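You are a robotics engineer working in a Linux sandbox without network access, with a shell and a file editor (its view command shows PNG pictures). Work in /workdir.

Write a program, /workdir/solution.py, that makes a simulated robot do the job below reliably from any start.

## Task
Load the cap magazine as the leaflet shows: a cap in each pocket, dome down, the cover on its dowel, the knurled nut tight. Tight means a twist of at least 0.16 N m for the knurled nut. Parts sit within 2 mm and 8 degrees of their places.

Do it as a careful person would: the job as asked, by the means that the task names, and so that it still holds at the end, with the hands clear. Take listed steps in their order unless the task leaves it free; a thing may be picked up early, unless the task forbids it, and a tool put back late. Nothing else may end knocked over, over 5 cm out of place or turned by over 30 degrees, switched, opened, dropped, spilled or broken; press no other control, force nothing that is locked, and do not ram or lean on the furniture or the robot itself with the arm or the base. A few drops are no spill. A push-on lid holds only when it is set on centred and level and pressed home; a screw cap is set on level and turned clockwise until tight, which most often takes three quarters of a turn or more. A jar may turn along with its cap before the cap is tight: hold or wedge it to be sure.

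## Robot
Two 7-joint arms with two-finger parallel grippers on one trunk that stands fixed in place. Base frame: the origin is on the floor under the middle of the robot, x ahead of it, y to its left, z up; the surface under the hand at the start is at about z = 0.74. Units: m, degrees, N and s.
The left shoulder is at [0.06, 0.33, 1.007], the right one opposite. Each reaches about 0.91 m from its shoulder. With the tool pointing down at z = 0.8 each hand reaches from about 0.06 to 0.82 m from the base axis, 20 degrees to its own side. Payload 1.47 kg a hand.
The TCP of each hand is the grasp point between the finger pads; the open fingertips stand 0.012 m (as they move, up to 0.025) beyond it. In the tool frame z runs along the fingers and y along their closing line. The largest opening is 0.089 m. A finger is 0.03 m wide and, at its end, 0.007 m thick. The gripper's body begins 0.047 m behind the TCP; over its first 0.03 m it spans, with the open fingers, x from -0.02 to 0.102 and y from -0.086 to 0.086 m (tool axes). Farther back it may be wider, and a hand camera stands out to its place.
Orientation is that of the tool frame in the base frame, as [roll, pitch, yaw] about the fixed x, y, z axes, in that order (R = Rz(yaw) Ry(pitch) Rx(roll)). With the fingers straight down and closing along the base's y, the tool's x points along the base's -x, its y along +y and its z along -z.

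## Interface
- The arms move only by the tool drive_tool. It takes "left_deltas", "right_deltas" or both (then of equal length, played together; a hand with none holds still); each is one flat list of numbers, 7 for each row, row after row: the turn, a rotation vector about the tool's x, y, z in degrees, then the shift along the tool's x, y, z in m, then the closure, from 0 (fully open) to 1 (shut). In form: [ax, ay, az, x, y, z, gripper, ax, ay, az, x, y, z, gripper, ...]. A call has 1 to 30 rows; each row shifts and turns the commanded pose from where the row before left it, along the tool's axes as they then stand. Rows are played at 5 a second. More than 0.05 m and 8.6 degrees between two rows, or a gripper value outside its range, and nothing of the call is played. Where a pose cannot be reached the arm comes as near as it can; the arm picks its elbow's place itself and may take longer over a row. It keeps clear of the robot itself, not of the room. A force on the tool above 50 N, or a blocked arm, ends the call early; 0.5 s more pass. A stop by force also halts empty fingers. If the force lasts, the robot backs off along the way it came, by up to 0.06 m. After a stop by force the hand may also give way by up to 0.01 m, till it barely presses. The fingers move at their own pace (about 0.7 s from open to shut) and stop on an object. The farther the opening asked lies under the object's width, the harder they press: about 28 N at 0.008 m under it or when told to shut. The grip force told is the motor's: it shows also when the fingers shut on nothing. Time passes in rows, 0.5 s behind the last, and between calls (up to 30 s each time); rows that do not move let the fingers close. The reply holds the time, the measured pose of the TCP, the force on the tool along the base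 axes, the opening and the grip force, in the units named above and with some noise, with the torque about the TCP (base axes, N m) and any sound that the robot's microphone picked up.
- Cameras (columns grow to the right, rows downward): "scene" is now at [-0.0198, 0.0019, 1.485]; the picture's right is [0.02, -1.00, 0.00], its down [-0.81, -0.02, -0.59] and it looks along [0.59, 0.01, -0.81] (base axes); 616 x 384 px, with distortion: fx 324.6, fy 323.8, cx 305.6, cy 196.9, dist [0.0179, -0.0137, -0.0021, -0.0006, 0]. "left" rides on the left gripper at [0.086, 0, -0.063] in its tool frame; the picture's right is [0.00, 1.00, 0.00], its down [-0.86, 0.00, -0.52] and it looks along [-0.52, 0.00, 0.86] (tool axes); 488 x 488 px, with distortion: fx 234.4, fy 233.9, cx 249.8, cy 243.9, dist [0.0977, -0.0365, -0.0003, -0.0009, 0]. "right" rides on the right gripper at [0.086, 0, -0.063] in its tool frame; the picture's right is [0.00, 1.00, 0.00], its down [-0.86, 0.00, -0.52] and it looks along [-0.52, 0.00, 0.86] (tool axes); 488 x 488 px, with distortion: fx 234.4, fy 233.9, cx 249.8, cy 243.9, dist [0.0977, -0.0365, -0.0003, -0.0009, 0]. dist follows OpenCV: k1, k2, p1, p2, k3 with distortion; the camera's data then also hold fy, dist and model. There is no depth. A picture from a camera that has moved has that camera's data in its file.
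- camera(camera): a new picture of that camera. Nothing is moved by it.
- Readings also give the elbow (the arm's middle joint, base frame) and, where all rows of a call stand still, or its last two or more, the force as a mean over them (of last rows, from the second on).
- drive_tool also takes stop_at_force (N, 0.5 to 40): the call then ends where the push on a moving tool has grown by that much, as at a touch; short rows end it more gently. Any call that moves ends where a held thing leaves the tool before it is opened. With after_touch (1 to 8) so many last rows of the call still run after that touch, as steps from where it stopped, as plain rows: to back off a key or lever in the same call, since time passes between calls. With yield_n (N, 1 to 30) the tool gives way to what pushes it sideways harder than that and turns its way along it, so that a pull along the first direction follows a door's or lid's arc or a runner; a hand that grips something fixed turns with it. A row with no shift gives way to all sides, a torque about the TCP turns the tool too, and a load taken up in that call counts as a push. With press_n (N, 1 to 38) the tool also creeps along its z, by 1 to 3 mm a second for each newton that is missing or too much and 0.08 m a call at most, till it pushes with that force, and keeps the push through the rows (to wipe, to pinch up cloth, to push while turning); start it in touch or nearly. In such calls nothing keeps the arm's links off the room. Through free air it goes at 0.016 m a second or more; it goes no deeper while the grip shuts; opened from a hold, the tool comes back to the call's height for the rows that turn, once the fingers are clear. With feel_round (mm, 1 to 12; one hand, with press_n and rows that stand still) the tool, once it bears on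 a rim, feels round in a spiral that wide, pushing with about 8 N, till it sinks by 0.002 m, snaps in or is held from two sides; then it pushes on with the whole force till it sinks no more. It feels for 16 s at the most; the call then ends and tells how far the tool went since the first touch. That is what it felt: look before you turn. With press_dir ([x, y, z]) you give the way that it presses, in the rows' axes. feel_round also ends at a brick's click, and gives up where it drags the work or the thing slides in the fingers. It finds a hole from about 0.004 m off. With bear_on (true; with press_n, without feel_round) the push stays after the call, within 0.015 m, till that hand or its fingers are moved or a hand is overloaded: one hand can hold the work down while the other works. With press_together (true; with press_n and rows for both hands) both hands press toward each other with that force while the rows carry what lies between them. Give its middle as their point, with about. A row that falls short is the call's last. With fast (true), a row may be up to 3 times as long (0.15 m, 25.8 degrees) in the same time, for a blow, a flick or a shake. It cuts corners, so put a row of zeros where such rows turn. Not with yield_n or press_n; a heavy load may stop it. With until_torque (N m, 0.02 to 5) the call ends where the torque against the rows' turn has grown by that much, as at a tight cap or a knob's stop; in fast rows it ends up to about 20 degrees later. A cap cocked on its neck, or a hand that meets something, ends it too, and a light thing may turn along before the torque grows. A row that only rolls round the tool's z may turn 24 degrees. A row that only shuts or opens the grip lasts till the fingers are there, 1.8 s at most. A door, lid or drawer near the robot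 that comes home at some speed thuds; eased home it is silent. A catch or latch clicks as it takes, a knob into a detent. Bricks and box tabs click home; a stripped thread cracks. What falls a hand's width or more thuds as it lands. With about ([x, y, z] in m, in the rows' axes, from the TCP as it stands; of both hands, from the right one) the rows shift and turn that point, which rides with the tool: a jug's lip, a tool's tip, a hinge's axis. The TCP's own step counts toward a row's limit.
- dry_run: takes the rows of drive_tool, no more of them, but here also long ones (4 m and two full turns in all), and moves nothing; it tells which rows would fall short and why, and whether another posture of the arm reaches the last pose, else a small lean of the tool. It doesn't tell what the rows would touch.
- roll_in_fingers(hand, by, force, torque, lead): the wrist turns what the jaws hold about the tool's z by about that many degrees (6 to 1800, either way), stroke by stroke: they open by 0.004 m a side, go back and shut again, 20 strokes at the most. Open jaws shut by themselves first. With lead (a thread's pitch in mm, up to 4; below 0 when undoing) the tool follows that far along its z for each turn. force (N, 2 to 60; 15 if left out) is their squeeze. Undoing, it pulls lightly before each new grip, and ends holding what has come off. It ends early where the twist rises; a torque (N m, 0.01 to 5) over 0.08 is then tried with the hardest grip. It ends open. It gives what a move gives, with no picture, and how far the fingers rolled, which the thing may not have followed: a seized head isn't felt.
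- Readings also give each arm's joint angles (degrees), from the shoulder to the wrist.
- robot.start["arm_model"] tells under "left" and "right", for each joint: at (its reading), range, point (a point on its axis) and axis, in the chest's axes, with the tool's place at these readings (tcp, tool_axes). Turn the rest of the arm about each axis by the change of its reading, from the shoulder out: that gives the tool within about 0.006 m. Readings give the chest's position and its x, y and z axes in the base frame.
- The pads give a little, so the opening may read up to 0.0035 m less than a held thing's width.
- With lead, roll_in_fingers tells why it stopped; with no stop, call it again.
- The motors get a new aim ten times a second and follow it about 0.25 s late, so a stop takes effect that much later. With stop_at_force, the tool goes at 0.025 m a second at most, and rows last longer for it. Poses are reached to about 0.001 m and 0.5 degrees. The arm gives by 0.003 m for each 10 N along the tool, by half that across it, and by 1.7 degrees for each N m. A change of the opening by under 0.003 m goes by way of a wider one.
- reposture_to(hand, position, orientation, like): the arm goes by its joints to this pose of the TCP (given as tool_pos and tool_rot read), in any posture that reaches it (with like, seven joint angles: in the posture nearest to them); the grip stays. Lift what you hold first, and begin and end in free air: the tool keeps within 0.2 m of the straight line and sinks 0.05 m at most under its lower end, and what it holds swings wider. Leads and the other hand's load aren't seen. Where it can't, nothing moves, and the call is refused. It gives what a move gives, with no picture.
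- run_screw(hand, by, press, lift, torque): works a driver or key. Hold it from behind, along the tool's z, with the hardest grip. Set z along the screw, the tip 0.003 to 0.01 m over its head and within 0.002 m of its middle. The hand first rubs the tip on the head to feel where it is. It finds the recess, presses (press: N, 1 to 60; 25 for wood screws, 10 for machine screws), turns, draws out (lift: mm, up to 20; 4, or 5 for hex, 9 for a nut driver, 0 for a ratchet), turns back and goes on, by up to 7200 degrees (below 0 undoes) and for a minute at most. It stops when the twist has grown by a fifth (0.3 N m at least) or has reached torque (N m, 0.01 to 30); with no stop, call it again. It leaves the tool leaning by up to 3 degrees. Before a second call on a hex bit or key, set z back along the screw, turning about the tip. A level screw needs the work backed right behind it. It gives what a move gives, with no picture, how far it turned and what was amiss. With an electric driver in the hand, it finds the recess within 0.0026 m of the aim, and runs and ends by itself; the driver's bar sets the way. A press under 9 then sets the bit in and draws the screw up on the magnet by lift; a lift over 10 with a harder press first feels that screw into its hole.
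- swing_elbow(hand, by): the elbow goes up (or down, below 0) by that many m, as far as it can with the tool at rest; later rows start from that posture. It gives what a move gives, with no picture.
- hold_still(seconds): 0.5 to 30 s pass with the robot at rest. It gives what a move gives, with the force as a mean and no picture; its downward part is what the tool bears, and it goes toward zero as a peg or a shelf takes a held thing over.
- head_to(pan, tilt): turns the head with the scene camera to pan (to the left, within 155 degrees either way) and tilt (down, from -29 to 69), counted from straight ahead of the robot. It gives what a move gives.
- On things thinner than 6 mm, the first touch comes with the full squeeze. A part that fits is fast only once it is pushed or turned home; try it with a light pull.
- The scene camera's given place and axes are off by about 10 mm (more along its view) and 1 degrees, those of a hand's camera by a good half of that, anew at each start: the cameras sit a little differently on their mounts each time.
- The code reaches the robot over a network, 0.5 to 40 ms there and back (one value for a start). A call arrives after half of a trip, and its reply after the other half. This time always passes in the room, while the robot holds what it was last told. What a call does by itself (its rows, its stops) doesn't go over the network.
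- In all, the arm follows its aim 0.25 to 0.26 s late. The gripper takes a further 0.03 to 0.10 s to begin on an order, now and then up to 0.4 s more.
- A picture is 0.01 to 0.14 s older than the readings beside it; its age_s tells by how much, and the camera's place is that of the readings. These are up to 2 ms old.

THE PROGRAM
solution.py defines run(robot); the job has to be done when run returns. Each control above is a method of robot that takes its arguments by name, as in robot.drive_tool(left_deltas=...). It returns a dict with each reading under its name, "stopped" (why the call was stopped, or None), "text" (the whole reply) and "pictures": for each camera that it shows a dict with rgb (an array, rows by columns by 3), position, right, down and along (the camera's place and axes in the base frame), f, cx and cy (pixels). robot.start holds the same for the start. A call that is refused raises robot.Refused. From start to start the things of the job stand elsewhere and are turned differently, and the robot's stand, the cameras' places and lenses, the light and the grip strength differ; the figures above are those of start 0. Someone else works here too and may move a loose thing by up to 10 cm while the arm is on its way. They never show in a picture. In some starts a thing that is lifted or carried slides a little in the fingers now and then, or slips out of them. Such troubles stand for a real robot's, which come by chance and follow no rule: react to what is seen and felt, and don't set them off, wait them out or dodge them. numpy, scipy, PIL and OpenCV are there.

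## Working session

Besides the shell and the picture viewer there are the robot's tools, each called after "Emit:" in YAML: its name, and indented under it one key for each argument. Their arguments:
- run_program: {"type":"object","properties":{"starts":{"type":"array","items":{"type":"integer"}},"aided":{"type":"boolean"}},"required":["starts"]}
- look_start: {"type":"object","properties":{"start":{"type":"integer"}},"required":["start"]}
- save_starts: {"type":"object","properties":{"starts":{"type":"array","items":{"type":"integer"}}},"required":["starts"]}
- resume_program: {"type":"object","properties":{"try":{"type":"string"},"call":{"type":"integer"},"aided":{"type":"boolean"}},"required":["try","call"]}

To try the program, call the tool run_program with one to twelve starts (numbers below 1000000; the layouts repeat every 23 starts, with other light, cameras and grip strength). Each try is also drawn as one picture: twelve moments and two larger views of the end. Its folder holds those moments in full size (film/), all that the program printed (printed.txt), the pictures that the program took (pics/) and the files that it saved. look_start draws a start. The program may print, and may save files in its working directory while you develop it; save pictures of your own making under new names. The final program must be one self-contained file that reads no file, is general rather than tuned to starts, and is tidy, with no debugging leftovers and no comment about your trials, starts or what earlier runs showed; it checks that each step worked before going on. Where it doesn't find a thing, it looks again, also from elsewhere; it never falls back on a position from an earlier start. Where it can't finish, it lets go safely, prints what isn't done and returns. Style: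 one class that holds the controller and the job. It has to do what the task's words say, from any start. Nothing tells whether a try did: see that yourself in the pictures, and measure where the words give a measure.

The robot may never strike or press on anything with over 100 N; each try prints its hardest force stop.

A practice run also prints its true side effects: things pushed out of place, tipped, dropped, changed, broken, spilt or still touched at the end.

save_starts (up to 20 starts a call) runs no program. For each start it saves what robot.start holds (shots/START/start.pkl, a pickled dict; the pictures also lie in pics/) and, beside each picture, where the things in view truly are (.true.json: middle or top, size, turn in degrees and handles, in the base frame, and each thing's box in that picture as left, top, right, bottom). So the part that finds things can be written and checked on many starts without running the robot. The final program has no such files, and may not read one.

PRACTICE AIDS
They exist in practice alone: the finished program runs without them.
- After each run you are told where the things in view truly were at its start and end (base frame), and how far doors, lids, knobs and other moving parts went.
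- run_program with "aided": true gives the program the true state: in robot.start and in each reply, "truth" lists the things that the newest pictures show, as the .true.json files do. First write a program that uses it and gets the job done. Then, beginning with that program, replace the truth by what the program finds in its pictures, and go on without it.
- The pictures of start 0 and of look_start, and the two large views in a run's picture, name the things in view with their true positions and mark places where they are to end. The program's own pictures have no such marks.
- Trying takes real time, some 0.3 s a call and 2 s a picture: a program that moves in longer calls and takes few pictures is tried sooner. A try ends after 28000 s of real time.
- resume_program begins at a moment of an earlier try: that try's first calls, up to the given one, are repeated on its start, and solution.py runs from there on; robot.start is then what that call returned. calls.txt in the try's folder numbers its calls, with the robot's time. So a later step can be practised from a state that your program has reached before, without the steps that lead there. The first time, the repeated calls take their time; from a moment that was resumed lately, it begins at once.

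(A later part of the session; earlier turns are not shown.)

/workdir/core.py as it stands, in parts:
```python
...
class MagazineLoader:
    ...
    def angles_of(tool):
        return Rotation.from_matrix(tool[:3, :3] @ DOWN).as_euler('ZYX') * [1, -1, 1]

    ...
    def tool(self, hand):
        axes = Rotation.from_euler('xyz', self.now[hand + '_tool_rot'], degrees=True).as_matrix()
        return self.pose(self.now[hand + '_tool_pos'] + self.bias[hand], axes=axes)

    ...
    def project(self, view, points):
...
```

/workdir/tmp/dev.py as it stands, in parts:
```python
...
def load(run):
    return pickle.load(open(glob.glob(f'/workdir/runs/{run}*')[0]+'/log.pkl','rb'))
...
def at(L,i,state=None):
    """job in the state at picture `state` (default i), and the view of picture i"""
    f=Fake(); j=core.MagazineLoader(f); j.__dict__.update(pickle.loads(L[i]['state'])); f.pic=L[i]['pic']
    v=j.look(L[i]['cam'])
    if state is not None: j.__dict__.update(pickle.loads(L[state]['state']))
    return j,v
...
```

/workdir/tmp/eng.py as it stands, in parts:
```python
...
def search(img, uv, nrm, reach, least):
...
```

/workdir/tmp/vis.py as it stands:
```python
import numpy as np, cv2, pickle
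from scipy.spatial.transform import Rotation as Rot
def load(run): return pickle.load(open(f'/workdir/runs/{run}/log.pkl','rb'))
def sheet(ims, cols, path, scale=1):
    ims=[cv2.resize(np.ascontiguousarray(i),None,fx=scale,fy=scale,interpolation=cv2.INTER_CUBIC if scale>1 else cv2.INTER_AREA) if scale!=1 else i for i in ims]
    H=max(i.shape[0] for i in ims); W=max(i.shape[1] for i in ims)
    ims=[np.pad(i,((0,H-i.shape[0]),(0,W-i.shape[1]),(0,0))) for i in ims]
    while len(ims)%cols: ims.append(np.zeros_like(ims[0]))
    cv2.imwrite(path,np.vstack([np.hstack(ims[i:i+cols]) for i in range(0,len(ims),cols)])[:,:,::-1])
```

View /workdir/start0/pics/000_scene.png

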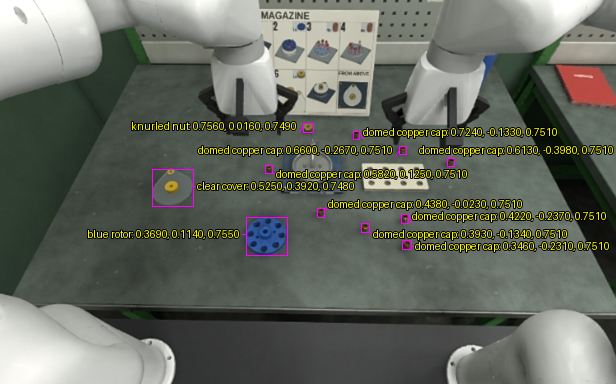

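Emit:
run_program:
  starts: [2,6,7,8,9,10,11,12,13,14,15,16]
  aided: true

```text
start 2: the program ran to its end; ended at 529 s after 327 calls; force stops 0; side effects: none; picture: runs/014_start2/film.png
truly, at the start (base frame, m): blue rotor middle [0.608, 0.306, 0.755], turned -143.0 degrees; clear cover middle [0.559, 0.519, 0.748], turned -117.0 degrees; domed copper cap middle [0.583, -0.34, 0.751], turned -1.0 degrees; domed copper cap middle [0.7, 0.069, 0.751], turned -122.0 degrees; domed copper cap middle [0.447, 0.017, 0.751], turned 144.0 degrees; domed copper cap middle [0.391, -0.221, 0.751], turned -70.0 degrees; domed copper cap middle [0.606, 0.2, 0.751], turned 121.0 degrees; domed copper cap middle [0.41, 0.06, 0.751], turned -113.0 degrees; domed copper cap middle [0.738, 0.078, 0.751], turned -123.0 degrees; domed copper cap middle [0.456, -0.051, 0.751], turned -77.0 degrees; knurled nut middle [0.713, 0.213, 0.749], turned 16.0 degrees
truly, at the end (base frame, m): blue rotor middle [0.575, 0.05, 0.789], turned -90.0 degrees; clear cover middle [0.585, 0.05, 0.812], turned -90.0 degrees; domed copper cap middle [0.539, 0.065, 0.786], turned 56.0 degrees; domed copper cap middle [0.611, 0.065, 0.785], turned 180.0 degrees; domed copper cap middle [0.611, 0.035, 0.785], turned 80.0 degrees; domed copper cap middle [0.56, 0.086, 0.786], turned -49.0 degrees; domed copper cap middle [0.59, 0.014, 0.785], turned 147.0 degrees; domed copper cap middle [0.56, 0.014, 0.785], turned -102.0 degrees; domed copper cap middle [0.59, 0.086, 0.785], turned -128.0 degrees; domed copper cap middle [0.539, 0.036, 0.786], turned -88.0 degrees; knurled nut middle [0.575, 0.05, 0.829], turned 33.0 degrees
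real 773 pics 79

start 6: the program ran to its end; ended at 342 s after 276 calls; force stops 0; side effects: none; picture: runs/014_start6/film.png
truly, at the start (base frame, m): blue rotor middle [0.527, 0.346, 0.755], turned 179.0 degrees; clear cover middle [0.786, 0.3, 0.748], turned 10.0 degrees; domed copper cap middle [0.782, -0.065, 0.751], turned -138.0 degrees; domed copper cap middle [0.438, -0.198, 0.751], turned 51.0 degrees; domed copper cap middle [0.511, 0.077, 0.751], turned 18.0 degrees; domed copper cap middle [0.812, -0.163, 0.751], turned 170.0 degrees; domed copper cap middle [0.555, 0.15, 0.751], turned 89.0 degrees; domed copper cap middle [0.741, -0.291, 0.751], turned 52.0 degrees; domed copper cap middle [0.452, -0.261, 0.751], turned -48.0 degrees; domed copper cap middle [0.553, -0.185, 0.751], turned 30.0 degrees; knurled nut middle [0.66, 0.205, 0.749], turned 69.0 degrees
truly, at the end (base frame, m): blue rotor middle [0.625, 0.05, 0.789], turned 90.0 degrees; clear cover middle [0.786, 0.3, 0.748], turned 10.0 degrees; domed copper cap middle [0.64, 0.014, 0.786], turned -122.0 degrees; domed copper cap middle [0.589, 0.035, 0.786], turned 53.0 degrees; domed copper cap middle [0.661, 0.065, 0.785], turned 6.0 degrees; domed copper cap middle [0.64, 0.086, 0.786], turned 154.0 degrees; domed copper cap middle [0.61, 0.206, 0.748], turned 136.0 degrees; domed copper cap middle [0.589, 0.065, 0.785], turned 105.0 degrees; domed copper cap middle [0.61, 0.014, 0.785], turned -79.0 degrees; domed copper cap middle [0.661, 0.035, 0.785], turned -82.0 degrees; knurled nut middle [0.66, 0.205, 0.749], turned 69.0 degrees
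Not done: the cap could not be put in
real 523 pics 72

start 7: the program ran to its end; ended at 317 s after 267 calls; force stops 0; side effects: none; picture: runs/014_start7/film.png
truly, at the start (base frame, m): blue rotor middle [0.446, 0.049, 0.755], turned 65.0 degrees; clear cover middle [0.658, 0.295, 0.748], turned -24.0 degrees; domed copper cap middle [0.698, -0.268, 0.751], turned -19.0 degrees; domed copper cap middle [0.434, -0.375, 0.751], turned 122.0 degrees; domed copper cap middle [0.523, -0.49, 0.751], turned 175.0 degrees; domed copper cap middle [0.716, -0.195, 0.751], turned 46.0 degrees; domed copper cap middle [0.734, -0.039, 0.751], turned -87.0 degrees; domed copper cap middle [0.554, 0.037, 0.751], turned 64.0 degrees; domed copper cap middle [0.703, -0.147, 0.751], turned -172.0 degrees; domed copper cap middle [0.488, -0.199, 0.751], turned -84.0 degrees; knurled nut middle [0.587, 0.087, 0.749], turned 128.0 degrees
truly, at the end (base frame, m): blue rotor middle [0.575, -0.1, 0.789], turned 90.0 degrees; clear cover middle [0.658, 0.295, 0.748], turned -24.0 degrees; domed copper cap middle [0.611, -0.085, 0.785], turned -133.0 degrees; domed copper cap middle [0.539, -0.085, 0.785], turned 179.0 degrees; domed copper cap middle [0.56, -0.136, 0.785], turned -180.0 degrees; domed copper cap middle [0.611, -0.115, 0.785], turned 43.0 degrees; domed copper cap middle [0.59, -0.064, 0.785], turned -118.0 degrees; domed copper cap middle [0.56, -0.064, 0.785], turned 69.0 degrees; domed copper cap middle [0.59, -0.136, 0.786], turned 155.0 degrees; domed copper cap middle [0.474, -0.18, 0.748], turned -141.0 degrees; knurled nut middle [0.587, 0.087, 0.749], turned 128.0 degrees
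Not done: the cap could not be put in
real 500 pics 74

start 8: the program ran to its end; ended at 328 s after 277 calls; force stops 0; side effects: none; picture: runs/014_start8/film.png
truly, at the start (base frame, m): blue rotor middle [0.622, 0.166, 0.755], turned -109.0 degrees; clear cover middle [0.672, 0.356, 0.748], turned -79.0 degrees; domed copper cap middle [0.38, -0.241, 0.751], turned 127.0 degrees; domed copper cap middle [0.781, 0.044, 0.751], turned 6.0 degrees; domed copper cap middle [0.77, -0.345, 0.751], turned -7.0 degrees; domed copper cap middle [0.636, -0.166, 0.751], turned 60.0 degrees; domed copper cap middle [0.472, 0.058, 0.751], turned 98.0 degrees; domed copper cap middle [0.522, -0.2, 0.751], turned -100.0 degrees; domed copper cap middle [0.601, -0.397, 0.751], turned 101.0 degrees; domed copper cap middle [0.514, -0.075, 0.751], turned -53.0 degrees; knurled nut middle [0.734, -0.138, 0.749], turned 172.0 degrees
truly, at the end (base frame, m): blue rotor middle [0.625, -0.05, 0.789], turned -89.0 degrees; clear cover middle [0.672, 0.356, 0.748], turned -79.0 degrees; domed copper cap middle [0.589, -0.036, 0.785], turned 166.0 degrees; domed copper cap middle [0.64, -0.014, 0.786], turned -13.0 degrees; domed copper cap middle [0.64, -0.086, 0.786], turned -11.0 degrees; domed copper cap middle [0.61, -0.086, 0.785], turned 36.0 degrees; domed copper cap middle [0.608, -0.422, 0.748], turned -161.0 degrees; domed copper cap middle [0.521, -0.033, 0.751], turned 30.0 degrees; knurled nut middle [0.734, -0.138, 0.749], turned 172.0 degrees
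Not done: the cap could not be put in
real 521 pics 74

start 9: the program ran to its end; ended at 335 s after 265 calls; force stops 0; side effects: none; picture: runs/014_start9/film.png
truly, at the start (base frame, m): blue rotor middle [0.516, 0.122, 0.755], turned -14.0 degrees; clear cover middle [0.509, 0.286, 0.748], turned 81.0 degrees; domed copper cap middle [0.671, 0.089, 0.751], turned -161.0 degrees; domed copper cap middle [0.747, -0.115, 0.751], turned -167.0 degrees; domed copper cap middle [0.415, -0.293, 0.751], turned -101.0 degrees; domed copper cap middle [0.453, -0.078, 0.751], turned 22.0 degrees; domed copper cap middle [0.492, -0.252, 0.751], turned -28.0 degrees; domed copper cap middle [0.775, -0.23, 0.751], turned 148.0 degrees; domed copper cap middle [0.728, -0.253, 0.751], turned 82.0 degrees; domed copper cap middle [0.464, -0.141, 0.751], turned 165.0 degrees; knurled nut middle [0.491, 0.007, 0.749], turned 140.0 degrees
truly, at the end (base frame, m): blue rotor middle [0.625, -0.05, 0.789], turned -90.0 degrees; clear cover middle [0.509, 0.286, 0.748], turned 81.0 degrees; domed copper cap middle [0.689, 0.066, 0.748], turned -136.0 degrees; domed copper cap middle [0.64, -0.086, 0.785], turned -160.0 degrees; domed copper cap middle [0.61, -0.014, 0.785], turned -71.0 degrees; domed copper cap middle [0.661, -0.035, 0.785], turned -70.0 degrees; domed copper cap middle [0.611, -0.086, 0.785], turned -57.0 degrees; domed copper cap middle [0.64, -0.014, 0.785], turned 134.0 degrees; domed copper cap middle [0.661, -0.065, 0.785], turned 98.0 degrees; knurled nut middle [0.491, 0.007, 0.749], turned 140.0 degrees
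Not done: the cap could not be put in
real 498 pics 74

start 10: the program ran to its end; ended at 568 s after 353 calls; force stops 0; side effects: none; picture: runs/014_start10/film.png
truly, at the start (base frame, m): blue rotor middle [0.453, -0.099, 0.755], turned -153.0 degrees; clear cover middle [0.63, 0.214, 0.748], turned 7.0 degrees; domed copper cap middle [0.454, -0.289, 0.751], turned -157.0 degrees; domed copper cap middle [0.69, -0.27, 0.751], turned 42.0 degrees; domed copper cap middle [0.526, -0.218, 0.751], turned 84.0 degrees; domed copper cap middle [0.788, -0.182, 0.751], turned 128.0 degrees; domed copper cap middle [0.752, -0.341, 0.751], turned -106.0 degrees; domed copper cap middle [0.46, -0.429, 0.751], turned -16.0 degrees; domed copper cap middle [0.518, -0.421, 0.751], turned 26.0 degrees; domed copper cap middle [0.481, -0.237, 0.751], turned 149.0 degrees; knurled nut middle [0.759, -0.029, 0.749], turned -168.0 degrees
truly, at the end (base frame, m): blue rotor middle [0.625, -0.1, 0.789], turned -90.0 degrees; clear cover middle [0.636, -0.1, 0.812], turned -90.0 degrees; domed copper cap middle [0.661, -0.085, 0.785], turned 14.0 degrees; domed copper cap middle [0.64, -0.064, 0.785], turned -117.0 degrees; domed copper cap middle [0.61, -0.064, 0.785], turned 159.0 degrees; knurled nut middle [0.625, -0.1, 0.829], turned 171.0 degrees
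real 831 pics 83

start 11: the program ran to its end; ended at 328 s after 276 calls; force stops 0; side effects: none; picture: runs/014_start11/film.png
truly, at the start (base frame, m): blue rotor middle [0.774, 0.254, 0.755], turned -129.0 degrees; clear cover middle [0.435, 0.245, 0.748], turned -135.0 degrees; domed copper cap middle [0.738, -0.075, 0.751], turned 14.0 degrees; domed copper cap middle [0.488, -0.187, 0.751], turned 159.0 degrees; domed copper cap middle [0.74, -0.235, 0.751], turned 147.0 degrees; domed copper cap middle [0.78, -0.241, 0.751], turned -161.0 degrees; domed copper cap middle [0.787, -0.14, 0.751], turned 88.0 degrees; domed copper cap middle [0.698, 0.091, 0.751], turned 36.0 degrees; domed copper cap middle [0.612, -0.161, 0.751], turned -89.0 degrees; domed copper cap middle [0.497, -0.065, 0.751], turned -103.0 degrees; knurled nut middle [0.64, 0.091, 0.749], turned 117.0 degrees
truly, at the end (base frame, m): blue rotor middle [0.625, -0.05, 0.789], turned -90.0 degrees; clear cover middle [0.435, 0.245, 0.748], turned -135.0 degrees; domed copper cap middle [0.661, -0.035, 0.786], turned 136.0 degrees; domed copper cap middle [0.797, -0.251, 0.748], turned -113.0 degrees; domed copper cap middle [0.64, -0.086, 0.785], turned 99.0 degrees; domed copper cap middle [0.64, -0.014, 0.786], turned 14.0 degrees; domed copper cap middle [0.589, -0.035, 0.786], turned 59.0 degrees; domed copper cap middle [0.61, -0.086, 0.785], turned -148.0 degrees; knurled nut middle [0.64, 0.091, 0.749], turned 117.0 degrees
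Not done: the cap could not be put in
real 496 pics 74

start 12: the program ran to its end; ended at 118 s after 75 calls; force stops 0; side effects: none; picture: runs/014_start12/film.png
truly, at the start (base frame, m): blue rotor middle [0.486, 0.277, 0.755], turned -20.0 degrees; clear cover middle [0.662, 0.313, 0.748], turned -176.0 degrees; domed copper cap middle [0.727, -0.235, 0.751], turned -34.0 degrees; domed copper cap middle [0.476, 0.116, 0.751], turned 178.0 degrees; domed copper cap middle [0.52, -0.143, 0.751], turned -140.0 degrees; domed copper cap middle [0.763, -0.118, 0.751], turned 165.0 degrees; domed copper cap middle [0.655, -0.256, 0.751], turned -76.0 degrees; domed copper cap middle [0.728, 0.214, 0.751], turned -153.0 degrees; domed copper cap middle [0.694, -0.09, 0.751], turned -117.0 degrees; domed copper cap middle [0.536, -0.041, 0.751], turned 121.0 degrees; knurled nut middle [0.768, 0.06, 0.749], turned 29.0 degrees
truly, at the end (base frame, m): blue rotor middle [0.486, 0.277, 0.755], turned -20.0 degrees; clear cover middle [0.662, 0.313, 0.748], turned -176.0 degrees; domed copper cap middle [0.727, -0.235, 0.751], turned -34.0 degrees; domed copper cap middle [0.476, 0.116, 0.751], turned 178.0 degrees; domed copper cap middle [0.52, -0.143, 0.751], turned -140.0 degrees; domed copper cap middle [0.763, -0.118, 0.751], turned 165.0 degrees; domed copper cap middle [0.655, -0.256, 0.751], turned -76.0 degrees; domed copper cap middle [0.728, 0.214, 0.751], turned -153.0 degrees; domed copper cap middle [0.694, -0.09, 0.751], turned -117.0 degrees; domed copper cap middle [0.536, -0.041, 0.751], turned 121.0 degrees; knurled nut middle [0.768, 0.06, 0.749], turned 29.0 degrees
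Not done: the rotor could not be put in
real 175 pics 32

start 13: the program ran to its end; ended at 324 s after 262 calls; force stops 0; side effects: none; picture: runs/014_start13/film.png
truly, at the start (base frame, m): blue rotor middle [0.605, 0.319, 0.755], turned 78.0 degrees; clear cover middle [0.773, 0.388, 0.748], turned -10.0 degrees; domed copper cap middle [0.673, -0.156, 0.751], turned 58.0 degrees; domed copper cap middle [0.704, -0.024, 0.751], turned -6.0 degrees; domed copper cap middle [0.724, -0.148, 0.751], turned -106.0 degrees; domed copper cap middle [0.512, -0.037, 0.751], turned 52.0 degrees; domed copper cap middle [0.7, -0.108, 0.751], turned 86.0 degrees; domed copper cap middle [0.542, 0.209, 0.751], turned -32.0 degrees; domed copper cap middle [0.467, 0.14, 0.751], turned -150.0 degrees; domed copper cap middle [0.745, 0.047, 0.751], turned 47.0 degrees; knurled nut middle [0.737, 0.212, 0.749], turned -155.0 degrees
truly, at the end (base frame, m): blue rotor middle [0.625, 0.1, 0.789], turned 90.0 degrees; clear cover middle [0.773, 0.388, 0.748], turned -10.0 degrees; domed copper cap middle [0.61, 0.136, 0.786], turned 93.0 degrees; domed copper cap middle [0.589, 0.115, 0.785], turned -64.0 degrees; domed copper cap middle [0.493, 0.139, 0.748], turned -106.0 degrees; domed copper cap middle [0.64, 0.136, 0.785], turned 42.0 degrees; knurled nut middle [0.737, 0.212, 0.749], turned -155.0 degrees
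Not done: the cap could not be put in
real 482 pics 73

start 14: the program ran to its end; ended at 526 s after 311 calls; force stops 0; side effects: none; picture: runs/014_start14/film.png
truly, at the start (base frame, m): blue rotor middle [0.602, 0.09, 0.755], turned -118.0 degrees; clear cover middle [0.656, 0.381, 0.748], turned 140.0 degrees; domed copper cap middle [0.66, -0.316, 0.751], turned 9.0 degrees; domed copper cap middle [0.454, -0.016, 0.751], turned -171.0 degrees; domed copper cap middle [0.768, -0.218, 0.751], turned 149.0 degrees; domed copper cap middle [0.733, -0.122, 0.751], turned 131.0 degrees; domed copper cap middle [0.673, -0.209, 0.751], turned -10.0 degrees; domed copper cap middle [0.378, -0.194, 0.751], turned 104.0 degrees; domed copper cap middle [0.751, -0.065, 0.751], turned 151.0 degrees; domed copper cap middle [0.742, -0.416, 0.751], turned 178.0 degrees; knurled nut middle [0.446, -0.162, 0.749], turned -142.0 degrees
truly, at the end (base frame, m): blue rotor middle [0.575, -0.1, 0.789], turned -90.0 degrees; clear cover middle [0.585, -0.1, 0.812], turned -90.0 degrees; domed copper cap middle [0.56, -0.064, 0.785], turned 45.0 degrees; domed copper cap middle [0.539, -0.115, 0.785], turned -122.0 degrees; domed copper cap middle [0.611, -0.085, 0.785], turned -113.0 degrees; domed copper cap middle [0.59, -0.064, 0.785], turned 102.0 degrees; domed copper cap middle [0.611, -0.115, 0.785], turned 102.0 degrees; domed copper cap middle [0.539, -0.085, 0.785], turned 133.0 degrees; domed copper cap middle [0.59, -0.136, 0.785], turned 157.0 degrees; domed copper cap middle [0.56, -0.136, 0.786], turned -166.0 degrees; knurled nut middle [0.575, -0.1, 0.829], turned 162.0 degrees
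real 762 pics 79

start 15: the program ran to its end; ended at 605 s after 382 calls; force stops 0; side effects: none; picture: runs/014_start15/film.png
truly, at the start (base frame, m): blue rotor middle [0.626, 0.198, 0.755], turned 107.0 degrees; clear cover middle [0.627, 0.446, 0.748], turned -69.0 degrees; domed copper cap middle [0.53, -0.083, 0.751], turned -85.0 degrees; domed copper cap middle [0.436, -0.1, 0.751], turned -150.0 degrees; domed copper cap middle [0.721, -0.25, 0.751], turned 165.0 degrees; domed copper cap middle [0.426, -0.23, 0.751], turned 105.0 degrees; domed copper cap middle [0.367, -0.118, 0.751], turned 148.0 degrees; domed copper cap middle [0.467, -0.138, 0.751], turned 80.0 degrees; domed copper cap middle [0.508, 0.072, 0.751], turned -36.0 degrees; domed copper cap middle [0.775, -0.093, 0.751], turned -154.0 degrees; knurled nut middle [0.817, 0.022, 0.749], turned 21.0 degrees
truly, at the end (base frame, m): blue rotor middle [0.625, 0.0, 0.789], turned 91.0 degrees; clear cover middle [0.635, 0.0, 0.812], turned -90.0 degrees; domed copper cap middle [0.661, 0.015, 0.785], turned -142.0 degrees; domed copper cap middle [0.589, 0.015, 0.786], turned -124.0 degrees; domed copper cap middle [0.64, -0.036, 0.786], turned -171.0 degrees; domed copper cap middle [0.589, -0.015, 0.786], turned -167.0 degrees; domed copper cap middle [0.61, -0.036, 0.786], turned 103.0 degrees; domed copper cap middle [0.661, -0.015, 0.786], turned 102.0 degrees; domed copper cap middle [0.64, 0.036, 0.786], turned -33.0 degrees; domed copper cap middle [0.61, 0.036, 0.786], turned -134.0 degrees; knurled nut middle [0.625, 0.0, 0.829], turned 0.0 degrees
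real 843 pics 86

start 16: the program ran to its end; ended at 570 s after 369 calls; force stops 0; side effects: none; picture: runs/014_start16/film.png
truly, at the start (base frame, m): blue rotor middle [0.391, 0.371, 0.755], turned -173.0 degrees; clear cover middle [0.644, 0.491, 0.748], turned -155.0 degrees; domed copper cap middle [0.425, 0.225, 0.751], turned -74.0 degrees; domed copper cap middle [0.744, -0.258, 0.751], turned 120.0 degrees; domed copper cap middle [0.727, 0.076, 0.751], turned 141.0 degrees; domed copper cap middle [0.451, -0.217, 0.751], turned -38.0 degrees; domed copper cap middle [0.643, -0.131, 0.751], turned -179.0 degrees; domed copper cap middle [0.748, 0.02, 0.751], turned -170.0 degrees; domed copper cap middle [0.749, -0.316, 0.751], turned 94.0 degrees; domed copper cap middle [0.632, -0.31, 0.751], turned -112.0 degrees; knurled nut middle [0.598, 0.309, 0.749], turned 57.0 degrees
truly, at the end (base frame, m): blue rotor middle [0.575, 0.05, 0.789], turned 91.0 degrees; clear cover middle [0.586, 0.05, 0.812], turned -90.0 degrees; domed copper cap middle [0.539, 0.065, 0.785], turned 176.0 degrees; domed copper cap middle [0.59, 0.086, 0.786], turned 145.0 degrees; domed copper cap middle [0.611, 0.035, 0.786], turned 9.0 degrees; domed copper cap middle [0.559, 0.086, 0.785], turned -145.0 degrees; domed copper cap middle [0.59, 0.014, 0.786], turned -124.0 degrees; domed copper cap middle [0.56, 0.014, 0.785], turned 83.0 degrees; domed copper cap middle [0.539, 0.035, 0.785], turned 20.0 degrees; knurled nut middle [0.575, 0.05, 0.829], turned 27.0 degrees
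real 819 pics 85
```

```bash
cd /workdir/runs && for s in 6 7 8 9 11 13; do echo "=== $s"; grep -nE "lost|failed|reply|measure|NOT|feel" 014_start$s/notes.txt | cut -c1-170 | head -14; done
```

```text
=== 6
6:54 25 89.6 measure rotor 1 [527.6 346.5 740.5] 89.3 0.7
15:101 34 146.7 measure cap 1 [ 811.7 -163.1  740.3] 0.0 0.57
16:104 35 149.5 measure cap 2 [ 812.  -163.2  740.1] 0.0 0.65
21:132 40 183.5 measure cap 1 [555.1 150.5 741. ] 0.0 0.0
22:132 40 183.5 pick failed
24:135 41 186.3 pick failed
26:137 42 188.2 measure cap 1 [512.1  77.9 741. ] 0.0 0.7
31:161 47 211.9 measure cap 1 [ 553.1 -184.3  741. ] 0.0 0.7
40:208 57 268.1 measure cap 1 [ 741.3 -290.8  740.3] 0.0 0.54
49:264 67 328.7 measure cap 1 [613.5 211.7 741. ] 0.0 0.2
50:264 67 328.7 pick failed
52:266 68 330.6 measure cap 1 [613.7 211.2 741. ] 0.0 0.23
53:266 68 330.6 pick failed
55:268 69 332.4 measure cap 1 [613.5 211.9 741. ] 0.0 0.21
=== 7
10:75 29 115.5 measure cap 1 [733.4 -38.7 740.3] 0.0 0.57
11:78 30 118.4 measure cap 1 [733.5 -39.2 740.3] 0.0 0.68
12:78 30 118.4 measure cap 2 [733.5 -39.1 740.2] 0.0 0.62
33:202 56 248.1 put failed
34:202 56 248.1 lost cap [ 0.488 -0.199  0.81 ] 0.0001
44:255 69 304.3 measure cap 1 [ 477.5 -175.8  740.4] 0.0 0.34
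45:255 69 304.3 pick failed
47:257 70 305.9 measure cap 1 [ 478.3 -175.2  740.4] 0.0 0.34
48:257 70 305.9 pick failed
50:259 71 307.5 measure cap 1 [ 478.3 -175.3  740.4] 0.0 0.38
51:259 71 307.5 pick failed
53:261 72 309.1 measure cap 1 [ 478.4 -175.4  740.4] 0.0 0.38
54:261 72 309.1 pick failed
56:263 73 310.6 measure cap 1 [ 478.1 -175.3  740.4] 0.0 0.38
=== 8
8:68 27 108.7 reply drive_tool stopped in row 2 (left hand): it sank and bears again, or is held from two sides; the commanded pose is now the measured one {'the left too
9:68 27 108.7 feel stopped in row 2 (left hand): it sank and bears again, or is held from two sides; the commanded pose is now the measured one [ 0.799 -0.233  7.389]
11:70 27 112.8 reply drive_tool stopped in row 2 (left hand): it sank and bears again, or is held from two sides; the commanded pose is now the measured one {'the left to
12:70 27 112.8 feel stopped in row 2 (left hand): it sank and bears again, or is held from two sides; the commanded pose is now the measured one [ 0.515 -0.06  -0.107]
16:77 29 120.2 measure cap 1 [779.7  43.1 741. ] 0.0 0.59
25:137 41 183.1 reply drive_tool stopped in row 7 (right hand): the held thing left the tool; the commanded pose is now the measured one {}
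26:137 41 183.1 put failed
27:137 41 183.1 lost cap [ 0.545 -0.075  0.885] 0.0
31:164 47 211.3 reply drive_tool stopped in row 2 (right hand): it sank and bears again, or is held from two sides; the commanded pose is now the measured one {'the right
32:164 47 211.3 feel stopped in row 2 (right hand): it sank and bears again, or is held from two sides; the commanded pose is now the measured one [ 0.029  0.778 -2.423]
36:181 51 229.9 reply drive_tool stopped in row 7 (right hand): the held thing left the tool; the commanded pose is now the measured one {}
37:181 51 229.9 put failed
38:181 51 229.9 lost cap [ 0.613 -0.323  0.885] 0.0
40:188 54 237.8 measure cap 1 [ 769.9 -345.6  740.1] 0.0 0.66
=== 9
3:49 23 84.1 measure rotor 1 [517.4 121.7 741. ] 75.3 0.68
7:55 25 95.1 measure rotor 1 [515.9 121.4 740.2] 76.1 0.66
12:77 29 127.1 measure cap 1 [672.1  89.  741. ] 0.0 0.62
13:86 31 135.1 put failed
14:86 31 135.1 lost cap [0.672 0.088 0.813] 0.0017
16:96 34 151.2 measure cap 1 [ 747.6 -115.   740.4] 0.0 0.59
21:119 39 173.4 measure cap 1 [ 775.9 -229.5  740.4] 0.0 0.57
22:122 40 176.1 measure cap 2 [ 775.7 -229.4  740.4] 0.0 0.65
31:164 49 219.4 measure cap 1 [451.9 -77.4 740.4] 0.0 0.66
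44:228 64 289.1 measure cap 1 [ 415.3 -293.4  740.4] 0.0 0.59
49:253 69 321.1 measure cap 1 [692.9  67.3 741. ] 0.0 0.29
50:253 69 321.1 pick failed
52:255 70 322.7 measure cap 1 [692.9  67.9 741. ] 0.0 0.34
53:255 70 322.7 pick failed
=== 11
3:50 23 84.0 measure rotor 1 [775.3 252.6 740.8] -38.7 0.69
11:77 29 118.4 measure cap 1 [698.8  89.9 740.8] 0.0 0.59
24:152 44 200.5 measure cap 1 [ 779.8 -241.4  740.7] 0.0 0.54
25:155 45 203.2 measure cap 2 [ 780.  -241.1  740.5] 0.0 0.66
26:162 46 208.9 put failed
27:162 46 208.9 lost cap [ 0.774 -0.241  0.816] 0.0
33:193 54 242.0 measure cap 1 [ 612.  -160.9  740.7] 0.0 0.68
46:264 69 314.6 measure cap 1 [ 798.  -249.7  740.7] 0.0 0.3
47:264 69 314.6 pick failed
49:266 70 316.1 measure cap 1 [ 797.6 -249.9  740.7] 0.0 0.3
50:266 70 316.1 pick failed
52:268 71 317.7 measure cap 1 [ 799.3 -249.9  740.7] 0.0 0.3
53:268 71 317.7 pick failed
55:270 72 319.4 measure cap 1 [ 797.9 -249.4  740.7] 0.0 0.38
=== 13
3:50 23 85.3 measure rotor 1 [605.8 318.9 740.7] -10.4 0.63
7:55 25 92.9 measure rotor 1 [605.5 318.6 740.4] -11.7 0.66
12:80 29 120.0 measure cap 1 [745.6  46.5 740.6] 0.0 0.59
17:101 34 140.9 measure cap 1 [543.  207.8 740.6] 0.0 0.66
22:125 39 166.1 measure cap 1 [704.4 -25.1 740.6] 0.0 0.68
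27:148 44 191.2 measure cap 1 [ 700.4 -109.1  740.6] 0.0 0.57
28:151 45 194.2 measure cap 2 [ 700.3 -109.1  740.6] 0.0 0.69
32:163 48 207.0 NOT SEATED
34:167 49 217.7 measure cap 1 [ 725.3 -147.1  740.3] 0.0 0.57
35:170 50 220.5 measure cap 2 [ 724.9 -147.6  740.4] 0.0 0.64
40:189 54 241.7 measure cap 1 [ 672.8 -156.3  740.3] 0.0 0.57
49:235 64 296.8 measure cap 1 [467.6 138.5 740.6] 0.0 0.66
50:245 66 305.3 put failed
51:245 66 305.3 lost cap [0.467 0.139 0.811] 0.0
```

```bash
cd /workdir/runs && for s in 12 10 15 16 2 14; do echo "=== $s"; grep -nE "lost|failed|reply|measure|NOT|feel" 014_start$s/notes.txt | cut -c1-200 | head -14; done; cat 014_start12/notes.txt | cut -c1-250
```

```text
=== 12
6:54 25 90.8 measure rotor 1 [486.1 276.5 740.4] -19.9 0.69
7:54 25 90.8 pick failed
9:57 26 94.6 pick failed
11:62 28 100.1 pick failed
13:65 29 104.3 pick failed
15:70 31 109.8 measure rotor 1 [485.8 276.6 740.5] 160.3 0.7
16:70 31 109.8 pick failed
18:73 32 113.7 pick failed
=== 10
3:49 23 83.1 measure rotor 1 [ 454.5 -100.2  740.8] -61.2 0.55
4:49 23 83.1 measure rotor 1 [463.2 -84.9 740.7] -45.1 0.14
5:49 23 83.1 measure rotor 1 [460.4 -86.6 740.3] -40.4 0.15
9:52 24 90.5 measure rotor 1 [453.8 -99.4 740.7] -62.6 0.66
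10:55 25 93.2 measure rotor 1 [453.5 -99.3 740.5] -61.6 0.68
11:55 25 93.2 measure rotor 2 [453.6 -99.3 740.5] -61.6 0.65
20:97 34 139.6 measure cap 1 [ 752.5 -340.8  740.7] 0.0 0.57
25:120 39 163.8 measure cap 1 [ 691.  -269.6  740.7] 0.0 0.57
34:172 49 216.8 measure cap 1 [ 481.1 -237.5  740.7] 0.0 0.68
39:197 54 242.1 measure cap 1 [ 454.2 -288.9  740.7] 0.0 0.68
61:345 82 464.5 reply roll_in_fingers None {'fingers rolled': 1060.0, 'strokes': 7}
63:346 82 525.5 reply roll_in_fingers None {'fingers rolled': 920.0, 'strokes': 6}
65:347 82 558.3 reply roll_in_fingers the twist at the wrist rose to the torque asked for {'fingers rolled': 184.0, 'strokes': 4}
=== 15
3:52 23 86.7 measure rotor 1 [626.5 193.7 740.9] 10.6 0.45
4:52 23 86.7 measure rotor 1 [625.9 197.2 740.9] 17.1 0.65
12:87 30 133.7 measure cap 1 [775.1 -92.7 740. ] 0.0 0.0
13:87 30 133.7 pick failed
15:90 31 136.7 pick failed
58:375 85 502.3 reply roll_in_fingers None {'fingers rolled': 1080.0, 'strokes': 7}
60:376 85 562.6 reply roll_in_fingers None {'fingers rolled': 890.0, 'strokes': 6}
62:377 85 595.9 reply roll_in_fingers the twist at the wrist rose to the torque asked for {'fingers rolled': 184.0, 'strokes': 4}
=== 16
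3:50 23 84.2 measure rotor 1 [391.9 371.4 740.8] -82.6 0.64
7:55 25 90.8 measure rotor 1 [391.5 370.7 740.7] -82.5 0.66
8:63 26 99.6 reply drive_tool stopped in row 12 (left hand): the held thing left the tool; the commanded pose is now the measured one {'heard': 'thud'}
9:63 26 99.6 put failed
10:63 26 99.6 lost rotor [0.489 0.204 0.887] 0.0
12:70 29 107.7 pick failed
14:75 31 112.7 measure rotor 1 [429.1 302.7 740.6] 72.4 0.7
19:99 35 140.2 measure cap 1 [727.7  76.2 740.8] 0.0 0.57
24:125 40 164.4 measure cap 1 [749.2  19.7 740.8] 0.0 0.57
25:128 41 167.2 measure cap 2 [749.   19.8 740.9] 0.0 0.68
30:156 45 193.1 measure cap 1 [425.6 225.2 740.8] 0.0 0.66
39:207 55 248.0 measure cap 1 [ 744.4 -258.2  740.5] 0.0 0.7
52:286 70 329.4 measure cap 1 [ 632.1 -310.1  740.5] 0.0 0.62
59:333 78 386.1 reply drive_tool stopped in row 2 (left hand): it sank and bears again, or is held from two sides; the commanded pose is now the measured one {'the left tool went since the first touch
=== 2
10:80 29 118.6 measure cap 1 [739.4  77.8 740.7] 0.0 0.66
19:131 39 166.0 measure cap 1 [607.4 199.7 740.7] 0.0 0.61
24:151 44 187.1 measure cap 1 [447.9  16.9 740.7] 0.0 0.57
29:177 49 213.0 measure cap 1 [411.1  59.3 740.7] 0.0 0.62
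34:198 54 233.6 measure cap 1 [456.8 -51.7 740.7] 0.0 0.64
39:223 59 261.9 measure cap 1 [ 582.7 -340.2  740.2] 0.0 0.57
44:248 64 287.9 measure cap 1 [ 391.6 -220.8  740.2] 0.0 0.7
53:296 74 344.2 measure nut 1 [713.4 212.8 740.6] 0.0 0.59
54:299 75 346.9 measure nut 1 [713.5 212.6 740.6] 0.0 0.62
55:299 75 346.9 measure nut 2 [713.4 212.7 740.4] 0.0 0.58
58:320 78 426.8 reply roll_in_fingers None {'fingers rolled': 1090.0, 'strokes': 7}
60:321 78 487.5 reply roll_in_fingers None {'fingers rolled': 900.0, 'strokes': 6}
62:322 78 520.4 reply roll_in_fingers the twist at the wrist rose to the torque asked for {'fingers rolled': 173.0, 'strokes': 4}
=== 14
3:49 23 83.3 measure rotor 1 [602.5  84.9 740.8] -33.1 0.56
4:49 23 83.3 measure rotor 1 [601.8  89.2 740.9] -26.9 0.65
20:118 39 163.9 measure cap 1 [ 768.4 -217.5  740.6] 0.0 0.68
25:143 44 192.4 measure cap 1 [ 672.8 -209.2  740.6] 0.0 0.7
38:211 59 264.4 measure cap 1 [ 742.4 -416.   740.6] 0.0 0.66
51:283 74 352.4 measure nut 1 [ 446.9 -162.2  740.6] 0.0 0.61
54:304 78 431.6 reply roll_in_fingers None {'fingers rolled': 1090.0, 'strokes': 7}
56:305 78 491.0 reply roll_in_fingers None {'fingers rolled': 900.0, 'strokes': 6}
58:306 78 514.8 reply roll_in_fingers the twist at the wrist rose to the torque asked for {'fingers rolled': 135.0, 'strokes': 3}
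20 9 36.8 calib right [625.033  99.463 739.845] 0.0 [ 5.935  3.748  1.505  1.968  2.291 -3.161]
43 20 75.2 calib left [624.403 100.    740.75 ] 0.14 [ -5.701   1.286   3.292   0.358 -13.039  -3.216]
49 23 84.2 tray (array([ 0.61 , -0.132]), array([0.048, 0.09 ])) leaflet (array([0.831, 0.179]), np.float64(1.0), np.float64(0.215))
49 23 84.2 things [('rotor', 0.486, 0.277), ('cap', 0.73, 0.212), ('cap', 0.766, -0.121), ('cap', 0.695, -0.092), ('cap', 0.478, 0.113), ('cap', 0.535, -0.043), ('cap', 0.658, -0.257), ('cap', 0.519, -0.145), ('cover', 0.664, 0.324), ('nut', 0.77, 0.
49 23 84.2 plan rotor [0.486 0.277] left [15.  0.] spindle 1.6378589987218963
54 25 90.8 measure rotor 1 [486.1 276.5 740.4] -19.9 0.69
54 25 90.8 pick failed
54 25 90.8 plan rotor [0.486 0.277] left [-30.   0.] spindle 1.6008426476840998
57 26 94.6 pick failed
57 26 94.6 plan rotor [0.486 0.276] left [15.  0.] spindle 1.641766474918702
62 28 100.1 pick failed
62 28 100.1 plan rotor [0.486 0.277] left [-30.   0.] spindle 1.600872038831367
65 29 104.3 pick failed
65 29 104.3 plan rotor [0.486 0.276] left [15.  0.] spindle 1.641434634871093
70 31 109.8 measure rotor 1 [485.8 276.6 740.5] 160.3 0.7
70 31 109.8 pick failed
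70 31 109.8 plan rotor [0.486 0.277] left [-30.   0.] spindle 1.6006295161298785
73 32 113.7 pick failed
```

```bash
cd /workdir/tmp && cat > b1.py <<'E'
from dev import *
ims=[]
for run,i in (('014_start7',55),('014_start9',30),('014_start11',45),('014_start13',65)):
    L=load(run)
    for k in (i-1,i):
        j,v=at(L,k); h=L[k]['cam']
        st=pickle.loads(L[k]['state'])['now']
        print(run,k,L[k]['stack'],h,st['clock'],st[h+'_gripper_width'],st[h+'_finger_force'],np.degrees(j.angles_of(j.tool(h))).round(), j.tool(h)[:3,3])
        ims.append(v.rgb[130:430,100:400])
sheet(ims,4,'/workdir/tmp/o.png',1.3)
E
python b1.py; sed -n 192,204p ../runs/014_start7/calls.txt | cut -c1-200
```

```text
014_start7 54 ['bring', 'pick', 'pick'] right 243.2 0.0276 0.0 [30.  0. -0.] [ 0.488 -0.199  0.804]
014_start7 55 ['load_cap', 'bring', 'pick'] right 248.1 0.0001 16.5 [30.  0.  0.] [ 0.488 -0.199  0.81 ]
014_start9 29 ['bring', 'pick', 'pick'] left 129.9 0.0277 0.0 [-15.  12.   0.] [0.672 0.091 0.807]
014_start9 30 ['load_cap', 'bring', 'pick'] left 135.1 0.0017 2.5 [-15.  12.  -0.] [0.672 0.088 0.813]
014_start11 44 ['bring', 'pick', 'pick'] right 203.2 0.0286 0.1 [-0. 32. -0.] [ 0.773 -0.241  0.809]
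014_start11 45 ['load_cap', 'bring', 'pick'] right 208.9 0.0 20.6 [ 0. 32.  0.] [ 0.774 -0.241  0.816]
014_start13 64 ['bring', 'pick', 'pick'] left 299.5 0.0284 0.1 [-30.  -0.   0.] [0.467 0.139 0.805]
014_start13 65 ['load_cap', 'bring', 'pick'] left 305.3 0.0 20.9 [-30.  -0.   0.] [0.467 0.139 0.811]
192 240.2 s drive_tool
193 240.2 s camera
194 241.6 s drive_tool
195 243.2 s drive_tool
196 243.2 s camera
197 244.2 s drive_tool
198 245.3 s drive_tool
199 246.1 s drive_tool
200 247.0 s drive_tool
201 248.1 s drive_tool
202 248.2 s camera
203 249.5 s drive_tool
204 251.7 s drive_tool
```

View /workdir/tmp/o.png

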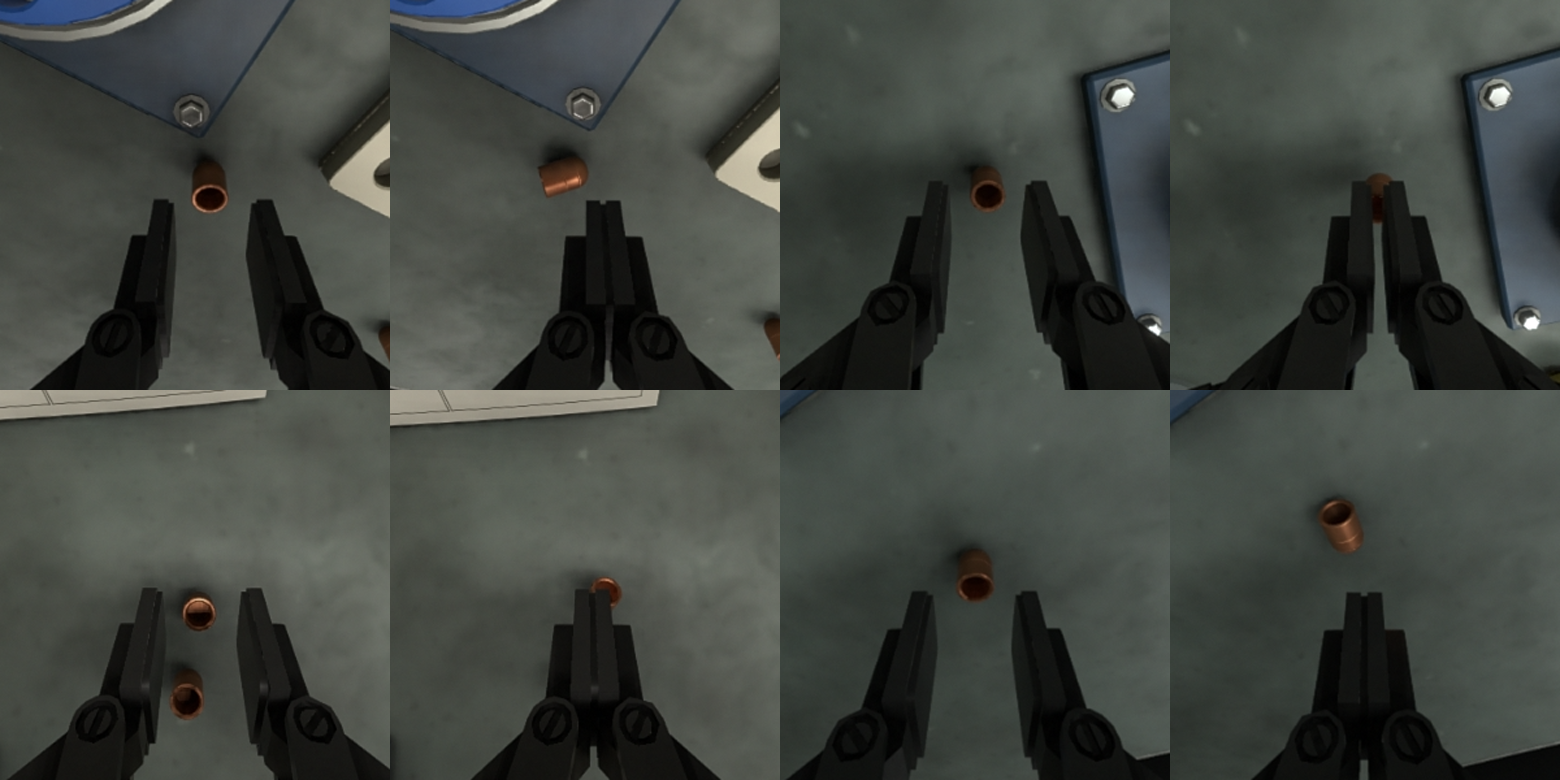

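```bash
cd /workdir/tmp && cat > b2.py <<'E'
from dev import *
import re
for f in sorted(glob.glob('/workdir/runs/014*/notes.txt')):
    for l in open(f):
        if ' hold ' in l:
            v=np.array(re.search(r'\[(.*?)\]',l).group(1).split(),float)
            if np.abs(v[:3]).max()>1.7 or abs(v[3])>45 or abs(v[4])>25 or float(l.split(']')[1].split()[0])<0.5: print(f.split('/')[3],l.strip())
        if ' sits ' in l:
            v=np.array(re.search(r'\[(.*?)\]',l).group(1).split(),float)
            if np.abs(v[:3]).max()>1.5 or float(l.split(']')[1].split()[0])<0.6: print(f.split('/')[3],l.strip())
L=load('014_start12'); ims=[]
for i in (23,24,25,26,27,28):
    j,v=at(L,i); uv=j.project(v,[.486,.277,.754])[0].astype(int)
    ims.append(cv2.resize(v.rgb[max(0,uv[1]-110):uv[1]+110,uv[0]-110:uv[0]+110],(440,440)))
sheet(ims,3,'/workdir/tmp/o.png',1)
E
python b2.py; grep -n -B3 -A3 "feel" ../runs/014_start8/notes.txt | cut -c1-150 | head -40
```

```text
014_start10 94 33 135.4 sits cap [ 0.073  0.302  1.19  -0.005] 0.59
014_start10 232 62 278.8 hold cap [-1.803 -0.062  0.713 -0.741 -0.009] 0.75 0.0155
014_start11 65 27 102.7 hold rotor [ -0.558   0.332   0.383  -7.236 -64.659] 0.68 0.027
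014_start11 91 32 130.3 hold cap [-0.849  0.329  0.51  -8.014  0.04 ] 0.45 0.0155
014_start11 203 57 254.8 hold cap [-1.786  0.077  0.637 -6.554 -0.035] 1.0 0.0161
014_start13 68 27 105.1 hold rotor [-0.646  0.306  0.608 -1.435 46.192] 0.73 0.0275
014_start13 92 32 131.2 hold cap [-2.001  0.184  0.071 20.469 -0.026] 0.68 0.016
014_start13 163 48 207.0 sits cap [-0.373 -0.143  2.19  -0.003] 0.61
014_start13 223 62 284.7 hold cap [-1.707  0.203  1.02  -4.003 -0.001] 0.62 0.0155
014_start14 132 42 178.1 hold cap [-0.548 -0.242  0.555  3.555 -0.   ] 0.48 0.0158
014_start15 135 40 185.9 hold cap [-1.737  0.234  0.187 -9.115 -0.028] 0.7 0.016
014_start15 214 55 270.1 hold cap [ -1.77    0.176   1.18  -17.859  -0.022] 0.91 0.0159
014_start16 89 33 125.7 hold rotor [ -0.065   0.257   0.059  -3.037 -51.718] 0.85 0.0276
014_start16 153 44 188.6 sits cap [-0.071  0.078  1.696 -0.005] 0.84
014_start2 93 32 130.0 hold cap [-0.582  0.24   0.783 -0.79  -0.019] 0.46 0.0158
014_start2 236 62 275.4 hold cap [-1.762 -0.019  0.809 -1.771 -0.061] 0.84 0.0158
014_start6 124 38 168.4 sits cap [ 0.801 -0.639  1.775 -0.007] 0.75
014_start7 159 47 205.1 hold cap [ -0.203   0.052   1.896 -24.52   -0.033] 0.71 0.0156
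014_start8 157 47 203.0 hold cap [-0.563  0.283  2.023 -7.002 -0.059] 0.75 0.0154
014_start9 139 43 192.5 sits cap [-0.122 -0.057  0.925 -0.002] 0.52
014_start9 152 47 206.9 hold cap [-1.773 -0.301  0.497  0.73  -0.014] 0.88 0.0159
6-62 27 98.3 hold rotor [-0.022  0.868  0.055 -4.14   5.134] 0.79 0.0272
7-67 27 105.7 put spindle stopped in row 19 [ 1.083 -0.171 13.691] [-3.4, 1.3, -0.7]
8-68 27 108.7 reply drive_tool stopped in row 2 (left hand): it sank and bears again, or is held from two sides; the commanded pose is now the measure
9:68 27 108.7 feel stopped in row 2 (left hand): it sank and bears again, or is held from two sides; the commanded pose is now the measured one [ 0.79
10-69 27 110.1 put spindle stopped in row 3  [ 0.766 -0.349  7.089] [-0.2, -0.7, 0.4]
11-70 27 112.8 reply drive_tool stopped in row 2 (left hand): it sank and bears again, or is held from two sides; the commanded pose is now the measur
12:70 27 112.8 feel stopped in row 2 (left hand): it sank and bears again, or is held from two sides; the commanded pose is now the measured one [ 0.5
13-71 27 113.5 put spindle None [ 0.515 -0.06  -0.107] [0.5, -0.2, -0.2]
14-74 28 116.5 sits rotor [-0.156 -0.037 -0.879 19.085] 0.93
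15-74 28 116.5 plan cap [0.782 0.042] left [-15.  22.] pocket 5.597132258518459
--
29-157 47 203.0 hold cap [-0.563  0.283  2.023 -7.002 -0.059] 0.75 0.0154
30-163 47 208.6 put pocket stopped in row 6  [0.996 1.196 7.678] [0.5, -0.9, 1.0]
31-164 47 211.3 reply drive_tool stopped in row 2 (right hand): it sank and bears again, or is held from two sides; the commanded pose is now the meas
32:164 47 211.3 feel stopped in row 2 (right hand): it sank and bears again, or is held from two sides; the commanded pose is now the measured one [ 0
33-165 47 212.0 put pocket None [ 0.066  0.637 -0.924] [1.5, -1.1, -0.8]
34-168 48 214.7 sits cap [-0.088  0.144 -0.217 -0.005] 1.0
35-168 48 214.7 plan cap [ 0.6   -0.401] right [0. 0.] pocket 4.948569781525233
```

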